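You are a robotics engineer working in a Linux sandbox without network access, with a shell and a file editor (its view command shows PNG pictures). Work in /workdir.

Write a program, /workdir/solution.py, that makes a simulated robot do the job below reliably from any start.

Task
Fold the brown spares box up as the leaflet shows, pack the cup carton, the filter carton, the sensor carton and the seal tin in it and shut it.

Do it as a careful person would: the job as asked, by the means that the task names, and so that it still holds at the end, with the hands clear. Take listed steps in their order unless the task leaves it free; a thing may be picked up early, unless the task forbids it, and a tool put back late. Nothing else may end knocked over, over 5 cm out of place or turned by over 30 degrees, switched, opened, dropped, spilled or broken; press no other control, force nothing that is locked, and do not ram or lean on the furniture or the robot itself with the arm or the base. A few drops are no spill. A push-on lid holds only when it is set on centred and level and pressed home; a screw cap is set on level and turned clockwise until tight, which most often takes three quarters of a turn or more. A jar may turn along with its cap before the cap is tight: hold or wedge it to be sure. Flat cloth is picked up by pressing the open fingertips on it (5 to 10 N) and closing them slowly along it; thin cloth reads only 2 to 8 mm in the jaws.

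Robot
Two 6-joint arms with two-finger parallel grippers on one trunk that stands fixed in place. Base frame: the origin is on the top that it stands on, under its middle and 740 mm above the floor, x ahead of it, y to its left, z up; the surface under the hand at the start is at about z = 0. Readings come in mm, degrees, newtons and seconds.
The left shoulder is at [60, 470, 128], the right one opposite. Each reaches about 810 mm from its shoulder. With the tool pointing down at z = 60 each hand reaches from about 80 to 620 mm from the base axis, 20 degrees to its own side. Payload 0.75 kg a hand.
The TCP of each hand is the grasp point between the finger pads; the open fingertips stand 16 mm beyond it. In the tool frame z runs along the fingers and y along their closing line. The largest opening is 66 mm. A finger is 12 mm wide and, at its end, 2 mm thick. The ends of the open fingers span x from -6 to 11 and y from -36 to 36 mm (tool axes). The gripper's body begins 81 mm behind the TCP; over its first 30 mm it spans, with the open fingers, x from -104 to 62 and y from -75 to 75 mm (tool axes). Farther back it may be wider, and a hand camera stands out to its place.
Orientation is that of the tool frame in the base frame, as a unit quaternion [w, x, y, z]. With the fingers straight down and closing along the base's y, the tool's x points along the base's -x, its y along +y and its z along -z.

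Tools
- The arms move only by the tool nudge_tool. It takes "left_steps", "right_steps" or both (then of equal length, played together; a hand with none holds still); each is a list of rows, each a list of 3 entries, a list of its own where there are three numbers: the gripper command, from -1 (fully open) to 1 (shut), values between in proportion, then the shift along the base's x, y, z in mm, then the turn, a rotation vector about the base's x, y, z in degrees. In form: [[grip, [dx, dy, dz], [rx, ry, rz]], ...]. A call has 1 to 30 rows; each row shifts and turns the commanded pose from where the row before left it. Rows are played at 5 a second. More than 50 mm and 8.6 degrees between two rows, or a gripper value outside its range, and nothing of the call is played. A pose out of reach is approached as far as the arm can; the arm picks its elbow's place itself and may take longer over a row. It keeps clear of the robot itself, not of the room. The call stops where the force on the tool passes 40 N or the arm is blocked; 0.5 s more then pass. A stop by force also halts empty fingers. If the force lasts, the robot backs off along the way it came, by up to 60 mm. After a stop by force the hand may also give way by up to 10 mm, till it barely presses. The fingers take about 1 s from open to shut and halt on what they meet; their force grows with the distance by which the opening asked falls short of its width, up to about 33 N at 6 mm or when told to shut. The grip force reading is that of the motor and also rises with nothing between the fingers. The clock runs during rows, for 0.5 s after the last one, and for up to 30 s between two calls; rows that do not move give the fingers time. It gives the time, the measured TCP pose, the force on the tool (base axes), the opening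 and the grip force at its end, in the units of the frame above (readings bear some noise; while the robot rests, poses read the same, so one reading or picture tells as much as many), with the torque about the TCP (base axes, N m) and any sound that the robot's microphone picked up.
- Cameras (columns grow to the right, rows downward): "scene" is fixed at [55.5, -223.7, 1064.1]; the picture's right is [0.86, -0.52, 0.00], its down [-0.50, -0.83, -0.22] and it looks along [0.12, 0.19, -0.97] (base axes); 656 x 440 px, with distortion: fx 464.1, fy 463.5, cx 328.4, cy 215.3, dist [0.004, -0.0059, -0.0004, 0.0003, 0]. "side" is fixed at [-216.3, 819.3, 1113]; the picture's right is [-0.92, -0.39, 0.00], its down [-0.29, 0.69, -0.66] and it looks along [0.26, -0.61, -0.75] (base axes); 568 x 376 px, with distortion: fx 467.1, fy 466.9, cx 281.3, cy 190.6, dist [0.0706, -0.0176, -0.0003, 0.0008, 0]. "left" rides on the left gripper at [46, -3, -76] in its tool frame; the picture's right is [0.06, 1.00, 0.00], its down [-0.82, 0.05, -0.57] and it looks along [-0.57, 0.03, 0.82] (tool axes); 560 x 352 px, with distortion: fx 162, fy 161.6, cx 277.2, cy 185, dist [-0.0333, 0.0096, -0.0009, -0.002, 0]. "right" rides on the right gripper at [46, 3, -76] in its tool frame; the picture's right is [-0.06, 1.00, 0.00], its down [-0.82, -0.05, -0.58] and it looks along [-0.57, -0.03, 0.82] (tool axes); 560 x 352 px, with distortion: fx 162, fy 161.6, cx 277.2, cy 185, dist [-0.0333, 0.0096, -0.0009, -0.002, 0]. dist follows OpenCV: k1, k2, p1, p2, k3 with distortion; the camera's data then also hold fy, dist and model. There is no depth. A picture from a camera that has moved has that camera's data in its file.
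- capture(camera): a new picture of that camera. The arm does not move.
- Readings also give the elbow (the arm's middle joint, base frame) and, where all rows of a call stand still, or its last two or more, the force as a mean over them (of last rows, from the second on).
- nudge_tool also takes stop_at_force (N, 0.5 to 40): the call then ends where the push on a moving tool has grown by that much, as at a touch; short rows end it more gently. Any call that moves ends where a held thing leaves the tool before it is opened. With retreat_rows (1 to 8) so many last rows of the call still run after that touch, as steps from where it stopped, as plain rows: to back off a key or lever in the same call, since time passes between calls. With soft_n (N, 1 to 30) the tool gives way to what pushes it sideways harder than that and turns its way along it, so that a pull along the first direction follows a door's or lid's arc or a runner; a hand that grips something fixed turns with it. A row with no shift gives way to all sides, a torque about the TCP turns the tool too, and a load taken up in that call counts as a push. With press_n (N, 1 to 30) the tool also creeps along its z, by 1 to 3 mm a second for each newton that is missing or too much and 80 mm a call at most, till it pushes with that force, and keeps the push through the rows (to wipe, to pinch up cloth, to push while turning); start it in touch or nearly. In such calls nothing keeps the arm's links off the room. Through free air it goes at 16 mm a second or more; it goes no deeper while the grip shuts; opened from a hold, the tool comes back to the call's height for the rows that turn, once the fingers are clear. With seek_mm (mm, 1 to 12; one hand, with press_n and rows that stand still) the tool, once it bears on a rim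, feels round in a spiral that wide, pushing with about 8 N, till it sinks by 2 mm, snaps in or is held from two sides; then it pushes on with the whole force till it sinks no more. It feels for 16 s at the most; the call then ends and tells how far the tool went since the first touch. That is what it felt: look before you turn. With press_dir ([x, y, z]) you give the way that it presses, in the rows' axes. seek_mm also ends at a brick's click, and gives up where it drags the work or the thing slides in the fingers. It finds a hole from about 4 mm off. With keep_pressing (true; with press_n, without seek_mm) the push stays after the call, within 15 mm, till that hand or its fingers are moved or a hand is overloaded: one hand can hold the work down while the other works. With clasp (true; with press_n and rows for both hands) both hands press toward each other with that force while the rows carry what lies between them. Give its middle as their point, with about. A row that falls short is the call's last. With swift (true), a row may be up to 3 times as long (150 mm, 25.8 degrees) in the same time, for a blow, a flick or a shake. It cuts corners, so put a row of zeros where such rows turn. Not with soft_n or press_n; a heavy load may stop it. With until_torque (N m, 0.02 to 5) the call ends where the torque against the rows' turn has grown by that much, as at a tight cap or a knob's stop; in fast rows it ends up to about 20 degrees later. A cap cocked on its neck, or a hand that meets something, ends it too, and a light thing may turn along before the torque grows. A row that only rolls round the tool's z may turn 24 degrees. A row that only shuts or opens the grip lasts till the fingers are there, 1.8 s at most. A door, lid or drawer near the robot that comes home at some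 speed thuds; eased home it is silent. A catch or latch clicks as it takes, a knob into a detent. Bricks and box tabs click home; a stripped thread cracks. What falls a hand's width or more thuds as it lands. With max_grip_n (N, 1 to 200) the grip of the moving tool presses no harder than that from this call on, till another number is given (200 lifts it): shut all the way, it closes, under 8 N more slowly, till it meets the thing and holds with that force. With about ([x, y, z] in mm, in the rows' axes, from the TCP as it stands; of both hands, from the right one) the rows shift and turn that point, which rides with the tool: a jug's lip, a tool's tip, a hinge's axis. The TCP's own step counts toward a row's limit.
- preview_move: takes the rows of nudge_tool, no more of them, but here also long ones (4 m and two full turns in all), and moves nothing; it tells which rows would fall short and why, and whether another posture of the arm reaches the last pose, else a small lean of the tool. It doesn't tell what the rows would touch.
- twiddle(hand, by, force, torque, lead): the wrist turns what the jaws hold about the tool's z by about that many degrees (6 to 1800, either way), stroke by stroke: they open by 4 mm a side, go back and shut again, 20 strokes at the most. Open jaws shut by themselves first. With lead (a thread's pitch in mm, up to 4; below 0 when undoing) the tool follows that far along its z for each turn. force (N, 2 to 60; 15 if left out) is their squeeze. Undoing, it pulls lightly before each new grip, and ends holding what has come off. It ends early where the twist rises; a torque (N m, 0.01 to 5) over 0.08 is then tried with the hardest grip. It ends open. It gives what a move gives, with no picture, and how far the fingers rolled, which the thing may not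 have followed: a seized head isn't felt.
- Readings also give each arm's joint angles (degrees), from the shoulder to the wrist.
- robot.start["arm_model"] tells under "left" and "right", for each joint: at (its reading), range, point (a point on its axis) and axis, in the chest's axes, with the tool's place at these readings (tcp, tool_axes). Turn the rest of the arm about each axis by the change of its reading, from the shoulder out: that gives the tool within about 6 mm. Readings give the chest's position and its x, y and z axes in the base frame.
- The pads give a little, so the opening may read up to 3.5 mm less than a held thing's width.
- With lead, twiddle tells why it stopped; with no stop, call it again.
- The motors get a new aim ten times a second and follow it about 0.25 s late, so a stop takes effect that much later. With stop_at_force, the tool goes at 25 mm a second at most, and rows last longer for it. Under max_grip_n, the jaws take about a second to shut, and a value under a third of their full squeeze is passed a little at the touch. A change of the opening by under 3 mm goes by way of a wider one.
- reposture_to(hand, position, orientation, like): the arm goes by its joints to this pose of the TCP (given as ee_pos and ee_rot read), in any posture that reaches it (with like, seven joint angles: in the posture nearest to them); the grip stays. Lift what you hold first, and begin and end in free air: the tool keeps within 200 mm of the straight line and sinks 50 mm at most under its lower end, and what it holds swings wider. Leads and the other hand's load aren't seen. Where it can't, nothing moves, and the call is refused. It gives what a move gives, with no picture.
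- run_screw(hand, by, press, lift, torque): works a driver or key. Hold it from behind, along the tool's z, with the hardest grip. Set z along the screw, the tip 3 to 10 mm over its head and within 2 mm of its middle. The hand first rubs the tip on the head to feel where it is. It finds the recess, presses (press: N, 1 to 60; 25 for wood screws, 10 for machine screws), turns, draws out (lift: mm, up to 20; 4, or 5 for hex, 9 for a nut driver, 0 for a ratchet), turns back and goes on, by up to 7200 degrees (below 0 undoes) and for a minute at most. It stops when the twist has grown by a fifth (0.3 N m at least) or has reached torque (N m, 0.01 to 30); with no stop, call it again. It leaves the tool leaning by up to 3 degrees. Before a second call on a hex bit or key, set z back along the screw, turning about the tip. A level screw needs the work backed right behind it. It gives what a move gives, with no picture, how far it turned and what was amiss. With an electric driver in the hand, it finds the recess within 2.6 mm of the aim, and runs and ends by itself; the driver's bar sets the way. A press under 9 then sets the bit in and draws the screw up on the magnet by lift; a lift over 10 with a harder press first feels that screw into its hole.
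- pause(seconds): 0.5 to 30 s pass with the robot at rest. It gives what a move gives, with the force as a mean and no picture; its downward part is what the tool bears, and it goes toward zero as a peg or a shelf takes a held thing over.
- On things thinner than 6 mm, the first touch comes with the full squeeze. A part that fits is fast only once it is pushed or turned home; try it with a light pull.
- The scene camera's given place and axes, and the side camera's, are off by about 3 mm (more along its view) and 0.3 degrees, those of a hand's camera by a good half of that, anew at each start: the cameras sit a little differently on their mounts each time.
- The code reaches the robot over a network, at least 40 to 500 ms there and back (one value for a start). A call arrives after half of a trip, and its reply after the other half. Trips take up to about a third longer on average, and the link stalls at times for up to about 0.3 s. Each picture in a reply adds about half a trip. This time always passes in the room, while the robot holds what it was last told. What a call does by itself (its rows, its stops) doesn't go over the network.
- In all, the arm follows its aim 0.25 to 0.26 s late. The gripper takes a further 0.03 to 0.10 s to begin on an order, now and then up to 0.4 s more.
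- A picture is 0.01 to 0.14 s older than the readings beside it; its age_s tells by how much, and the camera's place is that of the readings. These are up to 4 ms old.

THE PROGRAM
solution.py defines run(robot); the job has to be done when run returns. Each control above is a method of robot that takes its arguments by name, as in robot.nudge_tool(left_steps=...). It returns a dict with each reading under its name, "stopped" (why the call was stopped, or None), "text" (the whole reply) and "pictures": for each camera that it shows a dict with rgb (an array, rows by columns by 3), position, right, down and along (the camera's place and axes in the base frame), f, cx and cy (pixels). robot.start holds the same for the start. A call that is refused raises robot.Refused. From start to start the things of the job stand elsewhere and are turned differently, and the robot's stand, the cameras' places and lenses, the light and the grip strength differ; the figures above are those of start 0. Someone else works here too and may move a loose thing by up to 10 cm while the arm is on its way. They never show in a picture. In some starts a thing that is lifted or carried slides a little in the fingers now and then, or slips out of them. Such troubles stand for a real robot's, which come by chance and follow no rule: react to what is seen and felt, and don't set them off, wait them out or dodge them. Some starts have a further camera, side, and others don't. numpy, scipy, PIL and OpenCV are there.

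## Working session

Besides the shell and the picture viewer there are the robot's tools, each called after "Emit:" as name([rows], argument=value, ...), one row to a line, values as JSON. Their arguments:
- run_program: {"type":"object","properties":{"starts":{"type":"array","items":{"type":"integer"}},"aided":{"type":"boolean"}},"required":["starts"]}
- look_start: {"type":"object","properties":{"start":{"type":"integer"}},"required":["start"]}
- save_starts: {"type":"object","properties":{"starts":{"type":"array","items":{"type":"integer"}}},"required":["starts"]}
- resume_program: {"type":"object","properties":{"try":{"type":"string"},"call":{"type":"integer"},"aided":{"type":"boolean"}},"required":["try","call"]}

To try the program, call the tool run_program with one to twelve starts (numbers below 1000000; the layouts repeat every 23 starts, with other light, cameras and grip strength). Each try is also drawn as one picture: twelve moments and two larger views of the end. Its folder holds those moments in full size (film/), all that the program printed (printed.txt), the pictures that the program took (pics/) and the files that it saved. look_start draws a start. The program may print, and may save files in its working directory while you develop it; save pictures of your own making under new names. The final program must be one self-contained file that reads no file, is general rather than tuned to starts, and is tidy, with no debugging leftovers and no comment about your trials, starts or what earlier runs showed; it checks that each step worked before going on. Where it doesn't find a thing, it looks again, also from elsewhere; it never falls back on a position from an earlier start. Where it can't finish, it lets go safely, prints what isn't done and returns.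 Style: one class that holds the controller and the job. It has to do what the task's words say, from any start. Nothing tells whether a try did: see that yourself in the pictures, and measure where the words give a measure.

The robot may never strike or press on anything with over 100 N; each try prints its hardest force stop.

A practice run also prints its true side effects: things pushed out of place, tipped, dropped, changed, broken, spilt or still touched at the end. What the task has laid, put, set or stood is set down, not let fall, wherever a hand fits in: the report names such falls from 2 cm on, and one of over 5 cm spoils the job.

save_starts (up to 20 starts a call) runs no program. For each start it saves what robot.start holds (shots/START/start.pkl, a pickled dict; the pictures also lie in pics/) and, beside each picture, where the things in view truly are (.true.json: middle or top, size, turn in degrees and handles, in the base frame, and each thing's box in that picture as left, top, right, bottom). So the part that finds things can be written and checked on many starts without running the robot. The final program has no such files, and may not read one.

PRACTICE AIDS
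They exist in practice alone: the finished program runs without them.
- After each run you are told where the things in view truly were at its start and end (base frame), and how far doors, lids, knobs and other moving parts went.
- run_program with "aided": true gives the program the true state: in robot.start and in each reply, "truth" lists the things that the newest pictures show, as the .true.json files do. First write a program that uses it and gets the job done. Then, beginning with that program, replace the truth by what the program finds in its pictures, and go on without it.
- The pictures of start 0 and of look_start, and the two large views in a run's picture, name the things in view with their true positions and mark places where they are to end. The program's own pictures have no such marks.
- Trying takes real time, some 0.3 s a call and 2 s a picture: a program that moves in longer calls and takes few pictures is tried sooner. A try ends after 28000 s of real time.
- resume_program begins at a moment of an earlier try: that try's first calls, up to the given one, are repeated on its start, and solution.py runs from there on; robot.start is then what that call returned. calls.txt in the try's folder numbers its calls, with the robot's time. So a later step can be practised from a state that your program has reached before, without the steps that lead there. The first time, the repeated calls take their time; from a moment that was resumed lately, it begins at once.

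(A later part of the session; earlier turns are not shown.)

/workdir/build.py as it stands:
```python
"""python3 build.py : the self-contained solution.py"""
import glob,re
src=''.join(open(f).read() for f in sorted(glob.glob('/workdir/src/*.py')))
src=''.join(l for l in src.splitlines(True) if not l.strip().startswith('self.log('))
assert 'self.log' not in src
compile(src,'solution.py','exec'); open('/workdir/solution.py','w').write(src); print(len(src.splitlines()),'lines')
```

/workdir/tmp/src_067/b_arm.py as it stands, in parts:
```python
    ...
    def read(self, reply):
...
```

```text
truly, at the end (base frame, mm): brown spares box middle [194.0, -3.0, 2.0], turned 4.0 degrees; brown spares box inside top [193.0, -1.0, 3.0], turned 4.0 degrees; leaflet middle [486.0, 77.0, 133.0], turned -90.0 degrees; spares tray middle [139.0, -282.0, 6.0], turned 75.0 degrees; brown spares box right back ear middle [259.0, 70.0, 25.0], turned to 89.4 degrees (shut 90.0, open 0.0); brown spares box wall top middle [198.0, -71.0, 50.0], turned to 81.4 degrees (shut 90.0, open 0.0); brown spares box front wall middle [198.0, -75.0, 26.0], turned to 89.5 degrees (shut 90.0, open 0.0); brown spares box inner wall middle [198.0, -68.0, 27.0], turned to 97.6 degrees (shut 90.0, open 0.0); brown spares box back wall middle [189.0, 70.0, 26.0], turned to 87.5 degrees (shut 90.0, open 0.0); brown spares box lid flap middle [197.0, -63.0, 27.0], turned to 86.1 degrees (shut 90.0, open 0.0); brown spares box right lid wing middle [284.0, 7.0, 30.0], turned to 92.9 degrees (shut 90.0, open 0.0)
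truly, parts that move: brown spares box right lid wing turns from 90 (shut) to 0 (open) degrees: 0 at the start, -0.9 to 162 on the way, 92.9 at the end; brown spares box right back ear turns from 90 (shut) to 0 (open) degrees: 0 at the start, -14.7 to 138.3 on the way, 89.4 at the end; brown spares box right side turns from 90 (shut) to 0 (open) degrees: 0 at the start, 0 to 141.5 on the way, 90 at the end; brown spares box lid flap turns from 90 (shut) to 0 (open) degrees: 0 at the start, -23 to 122.6 on the way, 86.1 at the end; brown spares box lid turns from 90 (shut) to 0 (open) degrees: 0 at the start, -0.2 to 93.6 on the way, 93.6 at the end; brown spares box back wall turns from 90 (shut) to 0 (open) degrees: -0 at the start, -1.2 to 90.5 on the way, 87.5 at the end; brown spares box right front ear turns from 90 (shut) to 0 (open) degrees: -0 at the start, -14.7 to 138 on the way, 89.6 at the end; brown spares box left back ear turns from 90 (shut) to 0 (open) degrees: 0 at the start, -25.1 to 137.3 on the way, 89.3 at the end

start 208: the program ran to its end; ended at 1193 s after 629 calls; force stops 0; side effects: none; picture: runs/067_start208/film.png
truly, at the start (base frame, mm): brown spares box middle [163.0, 87.0, 2.0], turned 0.0 degrees; cup carton middle [127.0, -287.0, 15.0], turned -174.0 degrees; brown spares box inside top [163.0, 88.0, 3.0], turned 0.0 degrees; filter carton middle [40.0, -291.0, 14.0], turned 177.0 degrees; sensor carton middle [124.0, -202.0, 14.0], turned 179.0 degrees; seal tin middle [37.0, -204.0, 14.0], turned -178.0 degrees; brown spares box right lid wing middle [273.0, 276.0, 2.0], turned to 0.0 degrees (shut 90.0, open 0.0); brown spares box lid flap middle [163.0, 359.0, 2.0], turned to 0.0 degrees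 (shut 90.0, open 0.0); brown spares box lid middle [163.0, 273.0, 2.0], turned to 0.0 degrees (shut 90.0, open 0.0); brown spares box right back ear middle [283.0, 182.0, 2.0], turned to 0.0 degrees (shut 90.0, open 0.0); leaflet middle [471.0, 80.0, 133.0], turned -73.0 degrees; brown spares box back wall middle [163.0, 182.0, 2.0], turned to -0.0 degrees (shut 90.0, open 0.0); brown spares box left lid wing middle [53.0, 276.0, 2.0], turned to 0.0 degrees (shut 90.0, open 0.0); brown spares box right side middle [284.0, 87.0, 2.0], turned to 0.0 degrees (shut 90.0, open 0.0)
truly, at the end (base frame, mm): brown spares box middle [187.0, -3.0, 2.0], turned 4.0 degrees; brown spares box inside top [187.0, -1.0, 3.0], turned 4.0 degrees; leaflet middle [471.0, 80.0, 133.0], turned -73.0 degrees; brown spares box right back ear middle [251.0, 70.0, 26.0], turned to 89.4 degrees (shut 90.0, open 0.0); brown spares box wall top middle [192.0, -71.0, 50.0], turned to 80.8 degrees (shut 90.0, open 0.0); brown spares box front wall middle [192.0, -74.0, 26.0], turned to 89.5 degrees (shut 90.0, open 0.0); spares tray middle [82.0, -246.0, 6.0], turned -178.0 degrees; brown spares box inner wall middle [191.0, -67.0, 27.0], turned to 98.2 degrees (shut 90.0, open 0.0); brown spares box lid flap middle [191.0, -63.0, 28.0], turned to 86.3 degrees (shut 90.0, open 0.0); brown spares box back wall middle [182.0, 70.0, 26.0], turned to 87.4 degrees (shut 90.0, open 0.0)
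truly, parts that move: brown spares box right lid wing turns from 90 (shut) to 0 (open) degrees: 0 at the start, -0.8 to 164.8 on the way, 95.5 at the end; brown spares box lid flap turns from 90 (shut) to 0 (open) degrees: 0 at the start, -17.9 to 117.6 on the way, 86.3 at the end; brown spares box lid turns from 90 (shut) to 0 (open) degrees: 0 at the start, -0.2 to 93.4 on the way, 93.4 at the end; brown spares box right back ear turns from 90 (shut) to 0 (open) degrees: 0 at the start, -18 to 138.5 on the way, 89.4 at the end; brown spares box back wall turns from 90 (shut) to 0 (open) degrees: -0 at the start, -1.1 to 90.5 on the way, 87.4 at the end; brown spares box left lid wing turns from 90 (shut) to 0 (open) degrees: 0 at the start, -0.5 to 171.5 on the way, 96.8 at the end; brown spares box right side turns from 90 (shut) to 0 (open) degrees: 0 at the start, 0 to 142.5 on the way, 89.5 at the end; brown spares box left back ear turns from 90 (shut) to 0 (open) degrees: 0 at the start, -20.9 to 138.8 on the way, 89.7 at the end
```

```bash
cd /workdir; for d in runs/067_*; do echo == ${d: -3} $(grep "TROUBLE\|CRASH\|DROP" $d/out.txt | cut -c1-90 | tr '\n' ';') $(cat $d/printed.txt | head -3); done; ls runs/067_start207 | head -20; tail -12 runs/067_start207/out.txt | cut -c1-260
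```

```text
== 197
== 198
== 199
== 200
== 201
== 202
== 203
== 204
== 205 [369] TROUBLE stopped in row 1 (left hand): the held thing left the tool; the commanded po;
== 206
== 207 [504] TROUBLE a pose was out of reach;
== 208 [100] TROUBLE the side did not come up;[463] TROUBLE stopped in row 13 (right hand): the held thing left the tool; the commanded ;
calls.txt
ck_0.pkl
ck_1.pkl
ck_10.pkl
ck_11.pkl
ck_12.pkl
ck_13.pkl
ck_14.pkl
ck_15.pkl
ck_16.pkl
ck_17.pkl
ck_18.pkl
ck_2.pkl
ck_3.pkl
ck_4.pkl
ck_5.pkl
ck_6.pkl
ck_7.pkl
ck_8.pkl
ck_9.pkl
[563]   done back 41/34
[563] STEP 18 shut t 1162 box [195.7  -1.    3. ]
[564] choose right 20.0 (-1, 0) None
[568]   look r [ 0.6  0.  -1.1] moved 0 cpu 0.7 dbox [1.8 0.  0. ] flap 66/62 be+ 77/86
[571]   look moved 1 cpu 0.9 dbox [ 1.8 -0.2 -0. ] back 42/34 flap 66/62 be+ 77/86
[571] choose left 20.0 (-1, 0) None
[576]   look l [ 1.5 -1.9 -0.8] moved 1 cpu 0.6 dbox [ 1.9 -1.   0.3] back 42/34 lid 9/19 flap 66/62 w- 104/98
[579] choose right 20.0 (1, 0) None
[583]   look r [-0.9  0.3 -1. ] moved 2 cpu 0.2 dbox [2.2 1.7 0.6] lid 57/61 flap 66/62 w- 104/98
[601]   look l [-1.6  2.6  1.3] r [-0.4  2.8 -0.5] moved 3 cpu 1.0 dbox [ 2.1 -0.  -0.6] w- 104/98
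[605]   done back 86/88 lid 88/94 flap 90/86
[612] END t 1257 dbox [ 2.1 -0.  -0.6] flap 90/86
```

```bash
cd /workdir && echo 205; grep -n -B6 -A8 "TROUBLE" runs/067_start205/out.txt | cut -c1-200; echo 207; grep -n -B8 -A12 "TROUBLE" runs/067_start207/out.txt | cut -c1-200; echo 208;  grep -n -B6 -A10 "TROUBLE" runs/067_start208/out.txt | cut -c1-200
```

```text
205
95-[363]   look l [-0.8  1.1 -0.7] moved 1 cpu 0.3 dbox [ 3.6 -0.  -0.4] flap 3/-6 be+ 77/86 be- 81/85
96-[365] STOP stopped in row 16 (left hand): the held thing left the tool; the commanded pose is now the measured one [('fold_wing', 30), ('move', 4)]
97-[366] STOP stopped in row 1 (left hand): the held thing left the tool; the commanded pose is now the measured one [('fold_wing', 30), ('move', 4)]
98-[367] STOP stopped in row 1 (left hand): the held thing left the tool; the commanded pose is now the measured one [('fold_wing', 30), ('move', 4)]
99-[368] STOP stopped in row 1 (left hand): the held thing left the tool; the commanded pose is now the measured one [('fold_wing', 30), ('move', 4)]
100-[369] STOP stopped in row 1 (left hand): the held thing left the tool; the commanded pose is now the measured one [('fold_wing', 30), ('move', 4)]
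101:[369] TROUBLE stopped in row 1 (left hand): the held thing left the tool; the commanded pose is now the measured one
102-[370] STOP stopped in row 2 (left hand): the held thing left the tool; the commanded pose is now the measured one [('back_off', 10), ('release', 2), ('relax', 3)]
103-[381]   look moved 14 cpu 0.9 dbox [5.4 0.3 0. ] lid 9/16 flap 3/-6 be+ 77/85
104-[383]   look for cup carton scene 0.93 279 -243 (56.0, 38.0, 22.0)
105-[383]   look for cup carton scene 0.67 274 -244 (56.0, 22.0, 38.0)
106-[383]   look for cup carton scene 0.68 261 -250 (38.0, 22.0, 56.0)
107-[383]   look for filter carton scene 0.94 207 -291 (54.0, 34.0, 20.0)
108-[383]   look for filter carton scene 0.64 200 -285 (54.0, 20.0, 34.0)
109-[383]   look for filter carton scene 0.67 188 -297 (34.0, 20.0, 54.0)
207
127-[483]   look r [-1.2  2.1  1. ] moved 0 cpu 0.4 dbox [ 2.6 -0.9 -0. ] back 39/34 lid 13/19 be+ 77/86 fe- 85/90 w- 105/98
128-[494]   look r [0.5 0.6 1.7] moved 0 cpu 0.3 dbox [ 2.5 -0.8 -0. ] back 40/34 lid 13/19 be+ 77/86 fe- 85/90 w- 105/98
129-[496]   look for filter carton right 0.93 158 27 (54.0, 34.0, 20.0)
130-[496]   done back 40/34
131-[496] STEP 16 pack sensor carton t 1048 box [195.5   0.2   3. ]
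132-[497] choose right 17.0 (0, np.float64(-21.95298941834949), -90, 15, 0) None
133-[500]   look for sensor carton right 0.94 171 -336 (52.0, 32.0, 20.0)
134-[503]   look for sensor carton right 0.88 172 -336 (52.0, 32.0, 20.0)
135:[504] TROUBLE a pose was out of reach
136-[510]   look moved 0 cpu 1.1 dbox [ 2.4 -1.2 -0.1] back 41/34 lid 10/19 flap 66/62 be+ 77/86 w- 105/98
137-[512]   look for cup carton scene 0.87 233 25 (56.0, 38.0, 22.0)
138-[512]   look for cup carton scene 0.68 229 27 (56.0, 22.0, 38.0)
139-[512]   look for cup carton scene 0.68 228 27 (38.0, 22.0, 56.0)
140-[512]   look for filter carton scene 0.92 160 25 (54.0, 34.0, 20.0)
141-[512]   look for filter carton scene 0.64 156 27 (54.0, 20.0, 34.0)
142-[512]   look for filter carton scene 0.54 142 27 (34.0, 20.0, 54.0)
143-[512]   look for sensor carton scene 0.92 180 -340 (52.0, 32.0, 20.0)
144-[512]   look for sensor carton scene 0.69 178 -336 (52.0, 20.0, 32.0)
145-[512]   look for sensor carton scene 0.62 176 -313 (32.0, 20.0, 52.0)
146-[512]   look for seal tin scene 0.91 198 -251 (42.0, 42.0, 19.0)
147-[512]   look for seal tin scene 0.8 194 -248 (42.0, 19.0, 42.0)
208
25-[83] choose left 9.0 (1,) None
26-[87]   look l [ 0.1  0.8 -0.9] moved 0 cpu 0.2 dbox [3.3 0.7 0.3] 
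27-[89]   peck [-93.9  97.8   3.7] 4.0 65.4
28-[91]   peck [-100.2   98.2    0.9] 3.7 54.2
29-[93] STOP stopped in row 19 (left hand): the held thing left the tool; the commanded pose is now the measured one [('fold_side', 17), ('start_side', 19), ('move', 4)]
30-[100]   look l [ 2.2  0.1 -1. ] moved 1 cpu 0.4 dbox [ 2.7  1.2 -0.5] 
31:[100] TROUBLE the side did not come up
32-[111]   look moved 0 cpu 0.2 dbox [ 2.7  0.7 -0.5] 
33-[113]   look for cup carton scene 0.91 128 -287 (56.0, 38.0, 22.0)
34-[113]   look for cup carton scene 0.63 123 -279 (56.0, 22.0, 38.0)
35-[113]   look for cup carton scene 0.67 110 -286 (38.0, 22.0, 56.0)
36-[113]   look for filter carton scene 0.9 41 -290 (54.0, 34.0, 20.0)
37-[113]   look for filter carton scene 0.51 38 -296 (54.0, 20.0, 34.0)
38-[113]   look for filter carton scene 0.66 23 -287 (34.0, 20.0, 54.0)
39-[113]   look for sensor carton scene 0.8 126 -201 (52.0, 32.0, 20.0)
40-[113]   look for sensor carton scene 0.6 124 -202 (52.0, 20.0, 32.0)
41-[113]   look for sensor carton scene 0.63 110 -202 (32.0, 20.0, 52.0)
--
132-[451]   done back 36/31 lid 14/19 flap 64/62
133-[451] STEP 14 pack cup carton t 892 box [187.3   1.9   3.8]
134-[452] choose right 14.0 (0, np.float64(-87.82751091308333), -270, -15, 0) None
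135-[457]   look for cup carton right 0.91 129 -283 (56.0, 38.0, 22.0)
136-[460]   look for cup carton right 0.67 130 -282 (56.0, 38.0, 22.0)
137-[463] STOP stopped in row 13 (right hand): the held thing left the tool; the commanded pose is now the measured one [('pack', 19), ('carry', 7), ('move', 4)]
138:[463] TROUBLE stopped in row 13 (right hand): the held thing left the tool; the commanded pose is now the measured one
139-[474]   look moved 1 cpu 0.3 dbox [ 0.6  1.5 -1. ] back 36/31 lid 14/19 be+ 75/83
140-[476]   look for cup carton scene 0.81 140 -241 (56.0, 38.0, 22.0)
141-[476]   look for cup carton scene 0.6 135 -247 (56.0, 22.0, 38.0)
142-[476]   look for cup carton scene 0.62 148 -244 (38.0, 22.0, 56.0)
143-[476]   look for filter carton scene 0.9 41 -288 (54.0, 34.0, 20.0)
144-[476]   look for filter carton scene 0.51 39 -289 (54.0, 20.0, 34.0)
145-[476]   look for filter carton scene 0.66 23 -286 (34.0, 20.0, 54.0)
146-[476]   look for sensor carton scene 0.75 125 -199 (52.0, 32.0, 20.0)
147-[476]   look for sensor carton scene 0.57 124 -198 (52.0, 20.0, 32.0)
148-[476]   look for sensor carton scene 0.58 108 -200 (32.0, 20.0, 52.0)
```

View /workdir/runs/067_start208/film.png

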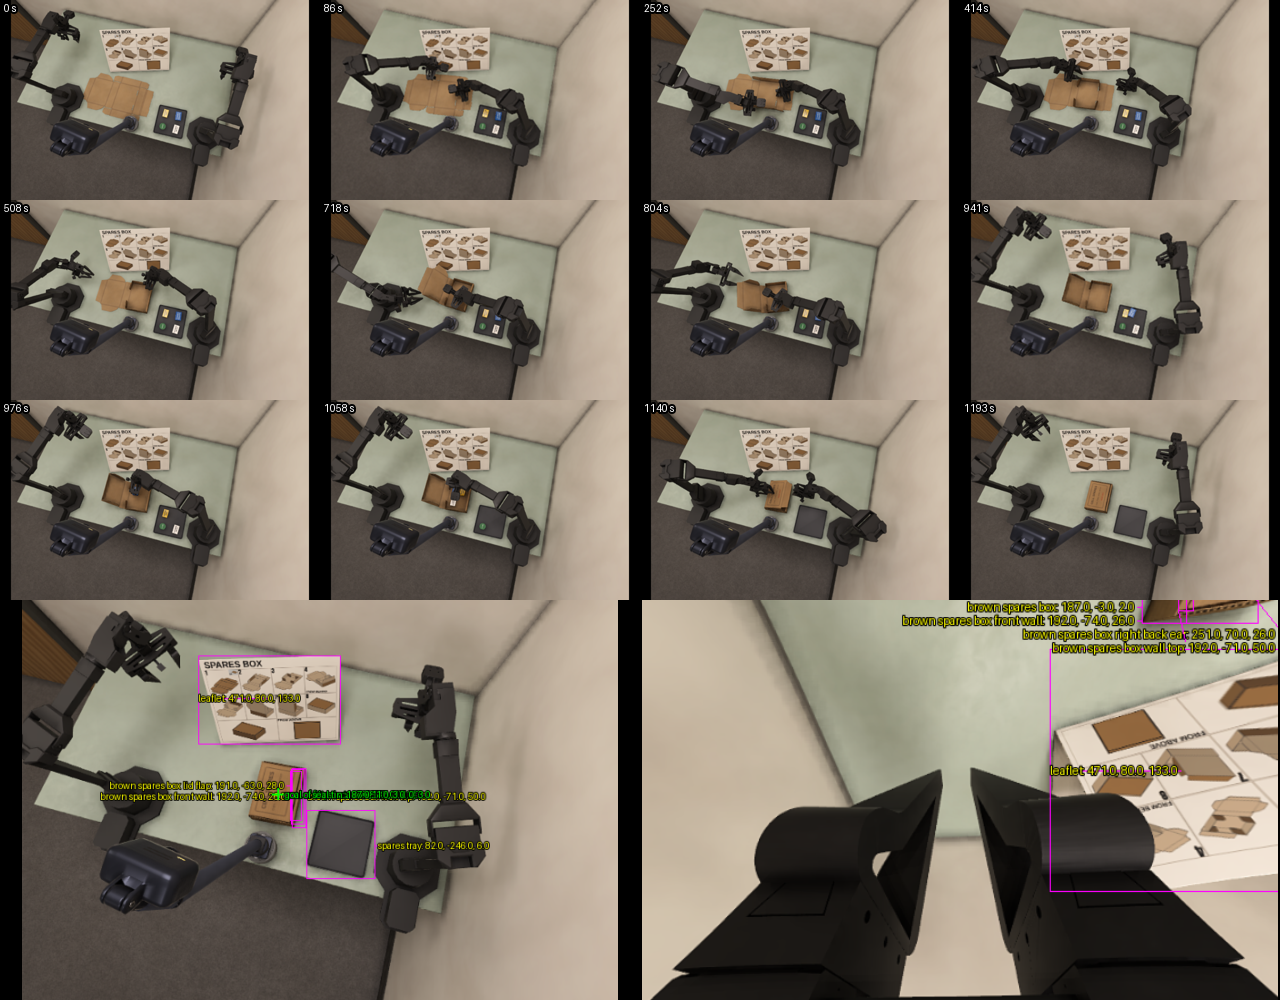

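```bash
cd /workdir && python3 build.py && wc solution.py && cp solution.py tmp/solution_068.py && awk '{ if (length($0) > 150) c++ } END { print c, "lines over 150" }' solution.py && awk '{ if (length($0) > m) m = length($0) } END { print m }' solution.py && grep -n "^class \|^def \|^import\|^from" solution.py && grep -n "open(\|pickle\|truth\|self\.log\|print(" solution.py; sed -n 1,330p solution.py
```

```text
1813 lines
  1813  12700 107052 solution.py
3 lines over 150
159
7:import re
8:from collections import namedtuple
9:from contextlib import suppress
10:from itertools import product
12:import cv2
13:import numpy as np
14:from scipy.ndimage import map_coordinates
15:from scipy.spatial.distance import cdist
16:from scipy.spatial.transform import Rotation
85:def turn(vector):
90:def turn_of(matrix):
95:def about(axis, angle):
105:def unit(vector):
110:def aim(along, closing):
117:def lean(across, along, closing):
126:class Trouble(Exception):
130:class BoxJob:
1812:def run(robot):
783:    def footprint(size, margin=0.0):
793:        return (self.footprint(spare.size) @ turn([0, 0, spare.yaw])[:2, :2].T + spare.middle - origin[:2]) @ yaw[:2, :2]
804:            solids = [(weight, np.array([[*corner, TRAY + z] for corner in self.footprint(size, margin) for z in (bottom, size[2])]))
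1805:            print(f"Stopped, because {trouble}. Not done: {'; '.join(step[0] for step in undone)}.")
1809:            print(f"The hands could not be taken clear: {trouble}.")
"""Folds the brown spares box as its leaflet shows, packs the four spares in it and shuts it.

Everything is worked out in a frame in which the lid of the flat blank points to the left arm;
where it points to the right arm, readings, pictures and commands are mirrored.
Box frame: origin under the middle of the floor, x across the box, y toward the lid, z up.
"""
import re
from collections import namedtuple
from contextlib import suppress
from itertools import product

import cv2
import numpy as np
from scipy.ndimage import map_coordinates
from scipy.spatial.distance import cdist
from scipy.spatial.transform import Rotation

HANDS = ("left", "right")
OTHER = {"left": "right", "right": "left"}
SIGN = {"left": -1, "right": 1}
MIRROR = np.diag([1.0, -1.0, 1.0])
FLANGE = np.array([[0.0, 0.0, 1.0], [0.0, 1.0, 0.0], [-1.0, 0.0, 0.0]])
LIMITS = np.radians([[-170, 170], [-50, 66], [24, 174], [-170, 170], [14, 122], [-170, 170]])
ENDS = np.radians([[-173, 173], [-100, 68.5], [5, 176.5], [-173, 173], [-100, 124.5], [-173, 173]])
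UPRIGHT = np.radians([0.0, 0.0, 90.0, 0.0, 80.0, 0.0])
REST = np.radians([52.0, -6.0, 84.0, 0.0, 95.0, 0.0])
OPENING = 66.0
TIP = np.array([3.4, 0.0, 16.0])
STIFFNESS = np.array([115.0, 360.0, 290.0, 60.0, 140.0, 30.0])
LAG = np.array([[0.2, -0.05, 0.2, 0.2, 0.2, 0.25], [-0.2, -0.75, -0.95, -0.2, -0.4, -0.1]])

# Balls (x, y, z, radius) in the tool frame that enclose a finger, from its inner face, and the rest of the hand.
FINGER = np.array([[3, 2, 11, 5], [2, 4, 0, 9], [0, 9, -20, 14], [0, 15, -42, 21], [0, 16, -64, 23]], float)
PALM = np.array([[x, y, -92, 22] for x in (-22, 17) for y in (-57, -20, 20, 57)]
                + [[50, 0, -84, 16], [-60, 0, -118, 30], [-95, 0, -124, 32]]
                + [[0, 0, z, 40] for z in (-130, -165, -200)], float)
CARD = 3.0
TABLE = np.array([175.0, 184.0, 168.0])
SPARES = {"cup carton": (56.0, 38.0, 22.0), "filter carton": (54.0, 34.0, 20.0),
          "sensor carton": (52.0, 32.0, 20.0), "seal tin": (42.0, 42.0, 19.0)}
BERTHS = {"cup carton": (38.0, 29.0), "filter carton": (-37.0, 30.0), "sensor carton": (38.0, -21.0), "seal tin": (-39.0, -21.0)}
TRAY = 4.0
TRIES = 5
LEANS = [(closing, across) for across in (0, 8, 16) for closing in (-1, 1)]

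# stage of the work: (best pose of the box, the yaws that it may have)
SEATS = {"flat": ((205.0, 95.0, 0.0), range(-4, 11, 2)), "lid": ((195.0, 0.0, 3.0), range(1, 6))}

# name: (parent, first end of the crease, second end, the rest of the outline), all on the flat blank.
# Going from the first end to the second, the panel lies to the left, so a positive turn lifts it.
PANELS = {
    "floor": (None, (-96.5, -71.5), (96.5, -71.5), [(96.5, 71.5), (-96.5, 71.5)]),
    "front": ("floor", (97.0, -71.5), (-97.0, -71.5), [(-97.0, -120.0), (97.0, -120.0)]),
    "rim": ("front", (93.5, -120.0), (-93.5, -120.0), [(-93.2, -126.7), (93.2, -126.7)]),
    "inner": ("rim", (93.2, -126.7), (-93.2, -126.7), [(-90.5, -172.0), (90.5, -172.0)]),
    "back": ("floor", (-96.0, 71.5), (96.0, 71.5), [(96.0, 119.5), (-96.0, 119.5)]),
    "lid": ("back", (-92.0, 119.5), (92.0, 119.5), [(92.0, 252.8), (-92.0, 252.8)]),
    "flap": ("lid", (-87.0, 252.8), (87.0, 252.8), [(75.0, 292.5), (-75.0, 292.5)]),
    "side+": ("floor", (96.5, 68.5), (96.5, -68.5), [(144.7, -68.5), (144.7, 68.5)]),
    "front ear+": ("side+", (142.3, -68.5), (100.0, -68.5), [(100.0, -128.3), (132.5, -128.3), (142.3, -107.0)]),
    "back ear+": ("side+", (100.0, 68.5), (142.3, 68.5), [(142.3, 103.0), (133.5, 123.5), (100.0, 123.5)]),
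    "wing+": ("lid", (92.0, 244.5), (92.0, 125.5),
              [(101.0, 128.5), (112.0, 139.0), (123.0, 153.0), (132.5, 168.0), (132.5, 229.5)]),
}
PANELS.update({
    name[:-1] + "-": (parent.replace("+", "-"), (-b[0], b[1]), (-a[0], a[1]), [(-x, y) for x, y in rest[::-1]])
    for name, (parent, a, b, rest) in PANELS.items() if name.endswith("+")})
CREASES = [name for name in PANELS if name != "floor"]

# Layout of the estimated state. An arm: joint offsets, shift and turn of its foot, sag of three
# joints, shift and turn of its camera. A fixed camera: shift and turn. The box: x, y, yaw. (mm, degrees)
SPREAD = {
    "left": [1.0, 1.0, 1.0, 3.0, 2.0, 2.0, 3.0, 3.0, 1.5, 0.4, 0.4, 0.2, 0.3, 0.4, 0.2, 2.0, 1.6, 2.2, 0.2, 0.2, 0.2],
    "scene": [3.0, 3.0, 5.0, 0.35, 0.35, 0.35],
    "box": [100.0, 100.0, 30.0],
}
SPREAD.update(right=SPREAD["left"], side=SPREAD["scene"], **{name: [0.3] for name in CREASES})
WANDER = [0.3] * 6 + [1.0] * 3 + [0.0] * 12
SLOT = {}
for _name, _spread in SPREAD.items():
    _first = sum(len(v) for v in SLOT.values())
    SLOT[_name] = np.arange(_first, _first + len(_spread))


def turn(vector):
    """Rotation matrix of a rotation vector in degrees."""
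    return cv2.Rodrigues(np.radians(np.asarray(vector, float)))[0]


def turn_of(matrix):
    """Rotation vector in degrees of a rotation matrix."""
    return Rotation.from_matrix(matrix).as_rotvec(degrees=True)


def about(axis, angle):
    """Rotation matrix about the x, y or z axis (0, 1, 2) by an angle in radians."""
    c, s = np.cos(angle), np.sin(angle)
    if axis == 0:
        return np.array([[1, 0, 0], [0, c, -s], [0, s, c]])
    if axis == 1:
        return np.array([[c, 0, s], [0, 1, 0], [-s, 0, c]])
    return np.array([[c, -s, 0], [s, c, 0], [0, 0, 1]])


def unit(vector):
    vector = np.asarray(vector, float)
    return vector / (np.linalg.norm(vector, axis=-1, keepdims=True) + 1e-12)


def aim(along, closing):
    """Tool orientation with the fingers along one direction and their closing line nearest another."""
    z = unit(along)
    y = unit(closing - np.dot(closing, z) * z)
    return np.array([np.cross(y, z), y, z]).T


def lean(across, along, closing):
    """Orientation of a tool that points down, its body leaning toward +x and +y by these angles."""
    return aim([-np.tan(np.radians(across)), -np.tan(np.radians(along)), -1.0], np.asarray(closing, float))


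Stop = namedtuple("Stop", "point rotation finger opening push", defaults=[(0.0, 0.0, 0.0)])
Spare = namedtuple("Spare", "middle yaw size")


class Trouble(Exception):
    """A step that cannot be carried out."""


class BoxJob:
    """The controller of both arms, the estimate of where everything is, and the job itself."""

    def __init__(self, robot):
        self.robot = robot
        self.mirrored = False
        spread = np.concatenate([SPREAD[name] for name in SLOT])
        self.state = np.zeros(len(spread))
        self.cover = np.diag(spread ** 2)
        self.joints, self.width, self.force = {}, {}, {}
        self.order, self.goal, self.adrift = {}, {}, set()
        self.grip = {hand: OPENING for hand in HANDS}
        self.way = {hand: np.zeros(6) for hand in HANDS}
        self.lead = {hand: np.zeros(6) for hand in HANDS}
        self.lag = {hand: LAG.copy() for hand in HANDS}
        self.pushing = {hand: np.zeros(3) for hand in HANDS}
        self.clicks = 0
        self.holding, self.way_down = {}, {}
        self.tries = 0
        self.colours = {}
        self.leaflet = None
        self.spares, self.packed = {}, set()
        self.fixed = [name for name in ("scene", "side") if name in robot.start["pictures"]]
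        self.edges = self.edge_points()
        self.read(robot.start)

    # ------------------------------------------------------------------ kinematics

    @staticmethod
    def chain(hand, q):
        """Nominal pose of the TCP, with a point on each joint's axis and the axes."""
        s = SIGN[hand]
        shoulder = np.array([60.0, -470.0 * s, 128.0])
        r1 = about(2, s * q[0])
        r2 = r1 @ about(1, q[1])
        r3 = r2 @ about(1, q[2] - np.pi / 2)
        r4 = r3 @ about(0, s * q[3])
        r5 = r4 @ about(1, q[4])
        elbow = shoulder + r2 @ [60.0, 0.0, 300.0]
        wrist = elbow + 300.0 * r3[:, 0]
        points = np.array([shoulder, shoulder, elbow, wrist, wrist, wrist])
        axes = np.array([s * r1[:, 2], r1[:, 1], r1[:, 1], s * r3[:, 0], r4[:, 1], s * r5[:, 0]])
        return wrist + 200.0 * r5[:, 0], r5 @ about(0, s * q[5]) @ FLANGE, points, axes

    @staticmethod
    def inverse(hand, position, rotation, near):
        """Nominal joint angles for a pose of the TCP, with the wrist as near as may be to the given angles."""
        s = SIGN[hand]
        wrist = position - 200.0 * rotation[:, 2] - [60.0, -470.0 * s, 128.0]
        upper, crank = np.hypot(60.0, 300.0), np.arctan2(60.0, 300.0)
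        bend = np.arccos(np.clip((wrist @ wrist - upper ** 2 - 300.0 ** 2) / (600.0 * upper), -1.0, 1.0))
        waist = np.arctan2(wrist[1], wrist[0])
        lift = (np.arctan2(np.hypot(wrist[0], wrist[1]), wrist[2]) - crank
                - np.arctan2(300.0 * np.sin(bend), upper + 300.0 * np.cos(bend)))
        m = (about(2, waist) @ about(1, lift + bend + crank - np.pi / 2)).T @ rotation @ FLANGE.T
        options = [np.array([s * waist, lift, bend + crank, s * np.arctan2(k * m[1, 0], -k * m[2, 0]),
                             k * np.arccos(np.clip(m[0, 0], -1.0, 1.0)), s * np.arctan2(k * m[0, 1], k * m[0, 2])])
                   for k in (1, -1)]
        q = min(options, key=lambda q: np.abs(q - near)[3:].sum())
        return near + (q - near + np.pi) % (2 * np.pi) - np.pi

    def moments(self, hand, q):
        """Lever of the arm's weight about each joint, as a share of what it is at full stretch."""
        position, rotation, points, axes = self.chain(hand, q)
        palm = position - 110.0 * rotation[:, 2]
        lever = np.cross(np.array([palm, (points[2] + points[3]) / 2, points[2]])[:, None] - points, [0, 0, -1.0])
        lever = (lever * axes).sum(2)
        return np.array([lever[:, 1].sum() / 1450.0, lever[:2, 2].sum() / 540.0, lever[0, 4] / 90.0])

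    def offsets(self, hand, q, state):
        mine = state[SLOT[hand]]
        offset = mine[:6].copy()
        offset[[1, 2, 4]] += mine[12:15] * self.moments(hand, q)
        foot = np.array([60.0, -470.0 * SIGN[hand], 0.0])
        rotation = turn(mine[9:12])
        return np.radians(offset), foot + mine[6:9] - rotation @ foot, rotation

    def tool(self, hand, q=None, state=None):
        """True pose of the TCP at these joint readings."""
        q = self.joints[hand] if q is None else q
        offset, shift, tilt = self.offsets(hand, q, self.state if state is None else state)
        position, rotation = self.chain(hand, q + offset)[:2]
        return shift + tilt @ position, tilt @ rotation

    def solve(self, hand, position, rotation, near):
        """Joint readings at which the TCP truly has this pose."""
        q = near
        for _ in range(2):
            offset, shift, tilt = self.offsets(hand, q, self.state)
            q = self.inverse(hand, tilt.T @ (position - shift), tilt.T @ rotation, q + offset) - offset
        return q

    @staticmethod
    def hand_balls(opening):
        return np.vstack([(FINGER + [0, opening / 2, 0, 0]) * [1, side, 1, 1] for side in (1, -1)] + [PALM])

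    def within_reach(self, q):
        """Whether the joints can stand like this, with the open hand as far from the arm's foot as the robot keeps it."""
        if np.any(q < LIMITS[:, 0]) or np.any(q > LIMITS[:, 1]):
            return False
        (position, rotation), own = self.chain("left", q)[:2], self.hand_balls(OPENING)
        x, y, z = (position + own[:, :3] @ rotation.T - [53.0, 477.0, 67.0]).T
        gaps = np.hypot(np.maximum(np.hypot(x, y) - 99.0, 0.0), np.maximum(z, 0.0)) - own[:, 3]
        return bool((gaps > np.where(own[:, 2] > -30.0, 23.0, 30.0)).all())

    # ------------------------------------------------------------------ talking to the robot

    def real(self, hand):
        """The robot's own name for a hand or a camera."""
        return HANDS[1 - HANDS.index(hand)] if self.mirrored and hand in HANDS else hand

    def read(self, reply):
        flip = MIRROR if self.mirrored else np.eye(3)
        for hand in HANDS:
            name = self.real(hand)
            rotation = Rotation.from_quat(np.roll(reply[name + "_ee_rot"], -1)).as_matrix()
            q = np.radians(np.delete(reply[name + "_joint angles"], 2))
            position, axes_now, points, axes = self.chain(hand, q)
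            slopes = np.vstack([np.cross(axes, position - points).T / 0.1, np.degrees(axes.T) / 0.14, np.degrees(np.eye(6)) / 0.11])
            misses = np.concatenate([(flip @ reply[name + "_ee_pos"] - position) / 0.1,
                                     turn_of(flip @ rotation @ flip @ axes_now.T) / 0.14, np.zeros(6)])
            self.joints[hand] = q + np.linalg.lstsq(slopes, misses, rcond=None)[0]
            self.width[hand] = reply[name + "_grip_width"]
            self.force[hand] = flip @ reply[name + "_contact_force"]
        self.clicks += reply["text"].count("click")

    def reposture(self, hand, q):
        """Goes to these joint readings by the joints; afterwards the commanded pose is known exactly."""
        flip = MIRROR if self.mirrored else np.eye(3)
        position, rotation = self.chain(hand, q)[:2]
        quaternion = np.roll(Rotation.from_matrix(flip @ rotation @ flip).as_quat(), 1)
        self.read(self.robot.reposture_to(hand=self.real(hand), position=(flip @ position).tolist(),
                                          orientation=quaternion.tolist(),
                                          like=np.insert(np.degrees(q), 2, 0.0).tolist()))
        self.order[hand] = q.copy()
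        self.adrift.discard(hand)
        self.goal[hand] = self.joints[hand].copy()
        self.way[hand] = np.zeros(6)

    def friction(self, hand, q, way):
        """By how much each joint's command has to lead it to keep it moving this way."""
        lag = self.lag[hand].copy()
        lag[:, 1] -= np.array([0.3, 2.45]) * self.moments(hand, q)[0]
        return np.radians(lag[0] * (1 + way) / 2 + lag[1] * (1 - way) / 2)

    def at_ease(self, hand):
        """The command under which an arm stays where it is and pushes on nothing."""
        return self.joints[hand] + self.friction(hand, self.joints[hand], np.zeros(6))

    def yielding(self, hand, q, push):
        """By how much each joint's command has to lead it for the fingertips to push with this force."""
        position, rotation, points, axes = self.chain(hand, q)
        torque = np.cross(axes, position + rotation @ TIP - points) @ push / 1000.0
        return torque / STIFFNESS

    def row_for(self, hand, q, opening, push):
        """The robot's rows for one entry of a track, with each joint's command leading it by its friction and by the push."""
        flip = MIRROR if self.mirrored else np.eye(3)
        lead = self.yielding(hand, q, push)
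        change = np.degrees(q + lead - self.goal[hand] - self.lead[hand])
        self.way[hand] = np.clip(self.way[hand] + change / 0.06, -1.0, 1.0)
        order = q + lead + self.friction(hand, q, self.way[hand])
        before, after = self.chain(hand, self.order[hand]), self.chain(hand, order)
        shift, twist = flip @ (after[0] - before[0]), turn_of(flip @ after[1] @ before[1].T @ flip)
        parts = int(max(np.linalg.norm(shift) / 49.0, np.linalg.norm(twist) / 8.5)) + 1
        self.goal[hand], self.lead[hand], self.order[hand], self.grip[hand] = q, lead, order, opening
        return [[float(np.clip(1.0 - 2.0 * opening / OPENING, -1.0, 1.0)), (shift / parts).tolist(), (twist / parts).tolist()]] * parts

    def play(self, tracks, free=False, again=4, **options):
        """Plays tracks of (joint readings, opening, push); moves through free air teach the joints' friction.
        A stop leaves the arms adrift: their commanded poses are then known only roughly."""
        before_all = dict(self.joints)
        rows, entries = {hand: [] for hand in tracks}, []
        for index in range(max(map(len, tracks.values()))):
            new = {hand: self.row_for(hand, *track[min(index, len(track) - 1)]) for hand, track in tracks.items()}
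            count = max(map(len, new.values()))
            for hand, mine in new.items():
                rows[hand] += mine + [[mine[0][0], [0.0] * 3, [0.0] * 3]] * (count - len(mine))
            entries += [index] * count
        for first in range(0, len(entries), 30):
            reply = self.robot.nudge_tool(**{self.real(hand) + "_steps": mine[first:first + 30] for hand, mine in rows.items()}, **options)
            self.read(reply)
            if reply["stopped"] or "out of reach" in reply["text"]:
                for hand in HANDS if reply["stopped"] else tracks:
                    self.order[hand] = self.at_ease(hand)
                    self.adrift.add(hand)
                if not again or "left the tool" not in str(reply["stopped"]):
                    self.goal, self.pushing = dict(self.joints), {hand: np.zeros(3) for hand in HANDS}
                    raise Trouble(reply["stopped"] or "a pose was out of reach")
                row = re.search(r"row (\d+)", reply["stopped"])
                done = entries[min(first + (int(row[1]) if row else 30), len(entries)) - 1]
                rest = {hand: [(self.goal[hand], self.grip[hand], self.pushing[hand])] for hand in HANDS}
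                rest.update({hand: track[min(done, len(track) - 1):] for hand, track in tracks.items()})
                rest = {hand: rest[hand] for hand in HANDS if len(entries) > 1 or f"({self.real(hand)} hand)" not in reply["stopped"]}
                return self.play(rest, False, again - 1, **options)
        for hand in set(tracks) - self.adrift if free else ():
            short = np.degrees(self.goal[hand] - self.joints[hand])
            moved = np.degrees(np.abs(self.joints[hand] - before_all[hand])) > 0.1
            for row, way in enumerate((1, -1)):
                self.lag[hand][row] += 0.6 * np.clip(short, -0.6, 0.6) * (self.way[hand] == way) * (moved | (short * way > 0))
```

```bash
cd /workdir && python3 - <<'EOF'
import ast, re
src = open('solution.py').read()
tree = ast.parse(src)
names = [n.name for n in ast.walk(tree) if isinstance(n, ast.FunctionDef)]
for n in set(names):
    if len(re.findall(r'\b'+n+r'\b', src)) < 2: print('unused fn', n)
for n in tree.body:
    if isinstance(n, ast.Assign):
        for t in n.targets:
            if isinstance(t, ast.Name) and len(re.findall(r'\b'+t.id+r'\b', src)) < 2: print('unused const', t.id)
# unused locals / args
for f in ast.walk(tree):
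    if isinstance(f, ast.FunctionDef):
        stores = {x.id for x in ast.walk(f) if isinstance(x, ast.Name) and isinstance(x.ctx, ast.Store)} | {a.arg for a in f.args.args}
        loads = {x.id for x in ast.walk(f) if isinstance(x, ast.Name) and isinstance(x.ctx, ast.Load)}
        u = stores - loads - {'_'}
        if u: print('unused in', f.name, u)
attrs = set(re.findall(r'self\.(\w+)', src))
for a in attrs:
    if len(re.findall(r'\b'+a+r'\b', src)) < 2: print('attr once', a)
for f in ast.walk(tree):
    if isinstance(f, ast.FunctionDef) and f.lineno > 330 and ast.get_docstring(f):
        print(f.name + ':', ' '.join(ast.get_docstring(f).split()))
print([l.strip() for l in src.split('\n')[330:] if '#' in l])
EOF
```

```text
unused fn __init__
place: Pose of the TCP that brings a fingertip (+1, -1; 0 for the middle) to a point of the box frame.
fingertip: Where a fingertip is, in the box frame.
here: The stop at which a hand stands.
relax: Takes all push off an arm where it stands.
track: Rows through stops of (pose, opening, push in the base frame), in straight lines of the fingertips.
move: Goes through stops of (point, rotation, finger, opening, push), all in the box frame.
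move_both: Takes each hand to a stop, both in the same time.
swing: Joint readings for the rows that take the joints straight from one posture to another.
view_of: A picture with its camera's data, in the working frame.
gain: Gains that give the table its usual colour, from the greenest of what a camera's first pictures show around the box.
camera: True place and axes of the camera that took a picture.
project: Pixels of points; NaN for points far outside the field of view.
see_fingers: Learns how a hand's camera sits on its mount from where its picture shows the fingertips.
edge_points: Points along every panel's outline: panel, place on the blank, outward direction.
frames: For each panel the shift and rotation that take its points on the blank to where they are.
hits: Per panel and sight line, how far along the line from the eye to the target it is met (inf if not).
placed: The edge points where they now are, and the rotation of the panel of each.
silhouette: The pixels of a picture that the box should cover.
seen_edges: The model's edge points that a camera sees, with their pixels, outward directions and what lies behind.
edge_offsets: How far out along its normal the card truly ends at each edge point, and whether that was seen.
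edge_slopes: Change of each edge point's pixel along its normal with the state, and with a jolt of the camera.
fit: Fits the state to the card's edges in these pictures, looking for them within so many pixels.
loosen: Allows for things having moved.
mismatch: The share of the box's silhouette in which the pictures show something else.
measure: Tries a crease at all angles, with the next one turning back as far: (gain in card that is explained, best angles).
look: Fits the estimate to new pictures and gives how far the box has moved. The doubtful creases may stand at any angle, and so may the half raised back wall, which sags at a touch.
offset: How far the corners of the box lie apart in two poses, roughly.
locate: Where on the table, within reach of a point, solids cover most evidence: (share of a full match, x, y, yaw). Solids are (weight, corners) and are painted one over the other as the cameras would see them.
find_box: Looks for the box, in the shape that it is thought to have, around a pose or else all over the table.
find_leaflet: Finds the foot of the leaflet, a white board with brown figures that faces the blank and leans back by 30 degrees.
colour_of: For each pixel how much it looks like a spare, from -1 to 1. Glare makes any of them pale.
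footprint: Outline about its own middle of a spare with this length, width and height.
lies: Outline of a spare where it was last seen, in the box frame.
find_spare: Looks for a spare near a point, apart from the others and the leaflet. Notes it if it has this share of a full match. After a mishap it may stand on edge, but since a half hidden one looks like that, such a match has to be close.
balls: Middles and radii of balls that enclose a hand and its arm, the fingers' first.
apart: Least distance between the balls of the two arms, less what the robot itself keeps between them.
off_card: Least distance of balls from these panels of the box.
off_leaflet: How far each of these points is from the leaflet.
off_room: Least distance of an arm's balls from the wall, the camera's pole, the leaflet and, but for the fingers, the table and the spares.
posture: Joint readings for a stop; where it is out of reach None, unless they are wanted anyway.
swept: The arm's balls at each of these stops and the room that it keeps; none where they cannot be reached one from the other.
travel: Takes an arm to these joint readings by the shortest of a few ways that is clear of everything.
let_go: Takes a hand off the card that it holds down.
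set_down: Puts back on the table what a hand has lifted, if it still has hold of it.
release: Opens the fingers where they are and draws them back.
off_shapes: Least distance of an arm, but for its fingertips, from the walls of the box in each of these shapes.
homeward: Orientation of a tool over a spot whose body leans toward the arm's foot, or by the swing to one side of it.
holds: Ways in which a hand can press on one of these spots with its shut fingers: (stop, balls, room).
choose: The key of the first plan with ample room, else of that with the most, and the other hand's hold for it if it needs a new one.
hold: Presses the card down with the shut fingers and stays there.
approach: Picks among a plan's options, has the other hand hold the card down at one of the spots, goes to the plan's start and looks from there. Gives the option.
prepare: Approaches a plan and gives its stops for what was seen from there.
check_grip: Makes sure that the jaws hold something of this width.
begin: Finds out which way the blank lies, and takes over the arms where they stand.
park: Swings both arms aside, the one that is farther in first.
survey: Looks for spares all over the table, in one picture after the other.
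calibrate: Looks at the blank from a few postures, to learn where the hand truly is for its readings.
gaps: How far these corners of the box would stay, at a pose, from the pole, the tray and the leaflet.
seat: The pose near the best one for a stage of the work that leaves room to the things around.
make_room: Where all of these plans are cramped, brings the box to the nearest pose that gives one of them room.
slide_blank: Presses on the blank with both hands and slides it to a pose.
draw_box: Pinches the front wall with a hand that reaches it, and draws the box to a pose.
bring_box: Brings the box to a pose, unless it is as near to it as the tolerance.
shaped: The state with the creases at these angles.
carried: A stop given on the flat blank, taken along by a panel when the creases stand at these angles.
insist: Leads the command on until the fingertip has got to a stop against the card's spring.
enter_slit: Feels for the slit beside a back ear with the inner finger, stepping it out by the jaws alone. Gives the stop at which it sank in.
start_side: Pinches a side's back ear across its width and rolls the side up with it.
fold_side: Pushes a side far over the floor and holds it there, so that it springs back to upright.
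twist: Pinches a panel at the third stop, takes it round to the tenth, holds it there and lets it spring back.
fold_ear: Pinches an ear of an upright side from above and twists it well past square.
tipped: A stop turned about a line across the box that lies on the table at this y.
tip_box: Pinches a side and tips the box by it. Setting it down again leaves the hand holding it on the table.
front_plan: One finger lifts the flat front from below, or the jaws straddle the bent one. That finger rolls the inner wall over while the other backs the front wall.
fold_front: Tips the blank up to get a finger under the front, then folds the front wall over the ears.
lock_front: Squeezes the foot of the inner wall to the front wall, so that its tabs slide to their slots, then strokes and presses them in.
floor_spots: Spots of the floor, at these y, on which a hand may hold the box down: once there are spares, only between them.
raise_back: Tips the box forward to get at the flap, then pulls the back wall up by it.
behind_lid: The upper finger bears on the lid; as the lid comes down, the lower one comes to lie on the back wall.
back_plan: Pushes the back wall up against the ears.
fold_wing: Twists a wing past square by its top corner, then presses it nearly flat on the lid between the fingers.
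fold_flap: Twists the flap a little past square. It keeps enough spring to hold the shut lid.
on_flap: The shut fingers on the outer face of the flap.
lid_felt: The lid's angle on the upright back wall, from where the left hand's upper finger bears on it.
shut: Pushes the lid most of the way down against a backstop, tucks the flap in and presses the lid home.
press_home: Pushes the tucked lid down with the left hand, looks at it, and presses its front edge home with the right hand.
spot_spare: Finds a spare afresh. Gives whether the right hand's camera saw it where it was expected, so that no search was needed.
packing_plan: Picks a spare up across its length or width (side 0, 1) with the jaws at one yaw and sets it in its berth at another. It passes high enough to clear the wall even if it has slid to the fingertips. One that stands on edge is rolled over on the way. A second try grips high, above the rim of the tray.
grips: The ways, as packing_plan takes them, in which a spare can be taken and set down clear of the walls and the other spares.
stowed: Whether a spare lies in the box clear of the lid, the wings, the flap and the berths of those that are still to come.
pack: Takes a spare from where it lies and sets it down in its berth in the box.
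close_in: Brings the open fingers just above a spare and gives whether it is still there. If it is not, takes them back up.
lower: Lowers a held spare to a stop in stages, and no farther once it bears on the floor. Gives by how much the hand stays above.
carry: Takes a spare of this width along the stops of a packing plan, from just above it, and sets it down in its berth.
back_off: Sets down what is lifted, opens both hands and takes them clear of the box.
attempt: Carries out a step. Where it goes wrong, backs off, looks at everything afresh and tries again.
steps: The job in its order: what is to be done, where the box has to be, the method, and the creases that it bends.
['# ------------------------------------------------------------------ moves', '# ------------------------------------------------------------------ pictures', '# ------------------------------------------------------------------ the model of the box', '# ------------------------------------------------------------------ finding things', '# ------------------------------------------------------------------ room to move', '# ------------------------------------------------------------------ holding the box down', '# ------------------------------------------------------------------ getting ready', '# ------------------------------------------------------------------ folding', '# ------------------------------------------------------------------ the lid', '# ------------------------------------------------------------------ packing', '# ------------------------------------------------------------------ the job']
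```

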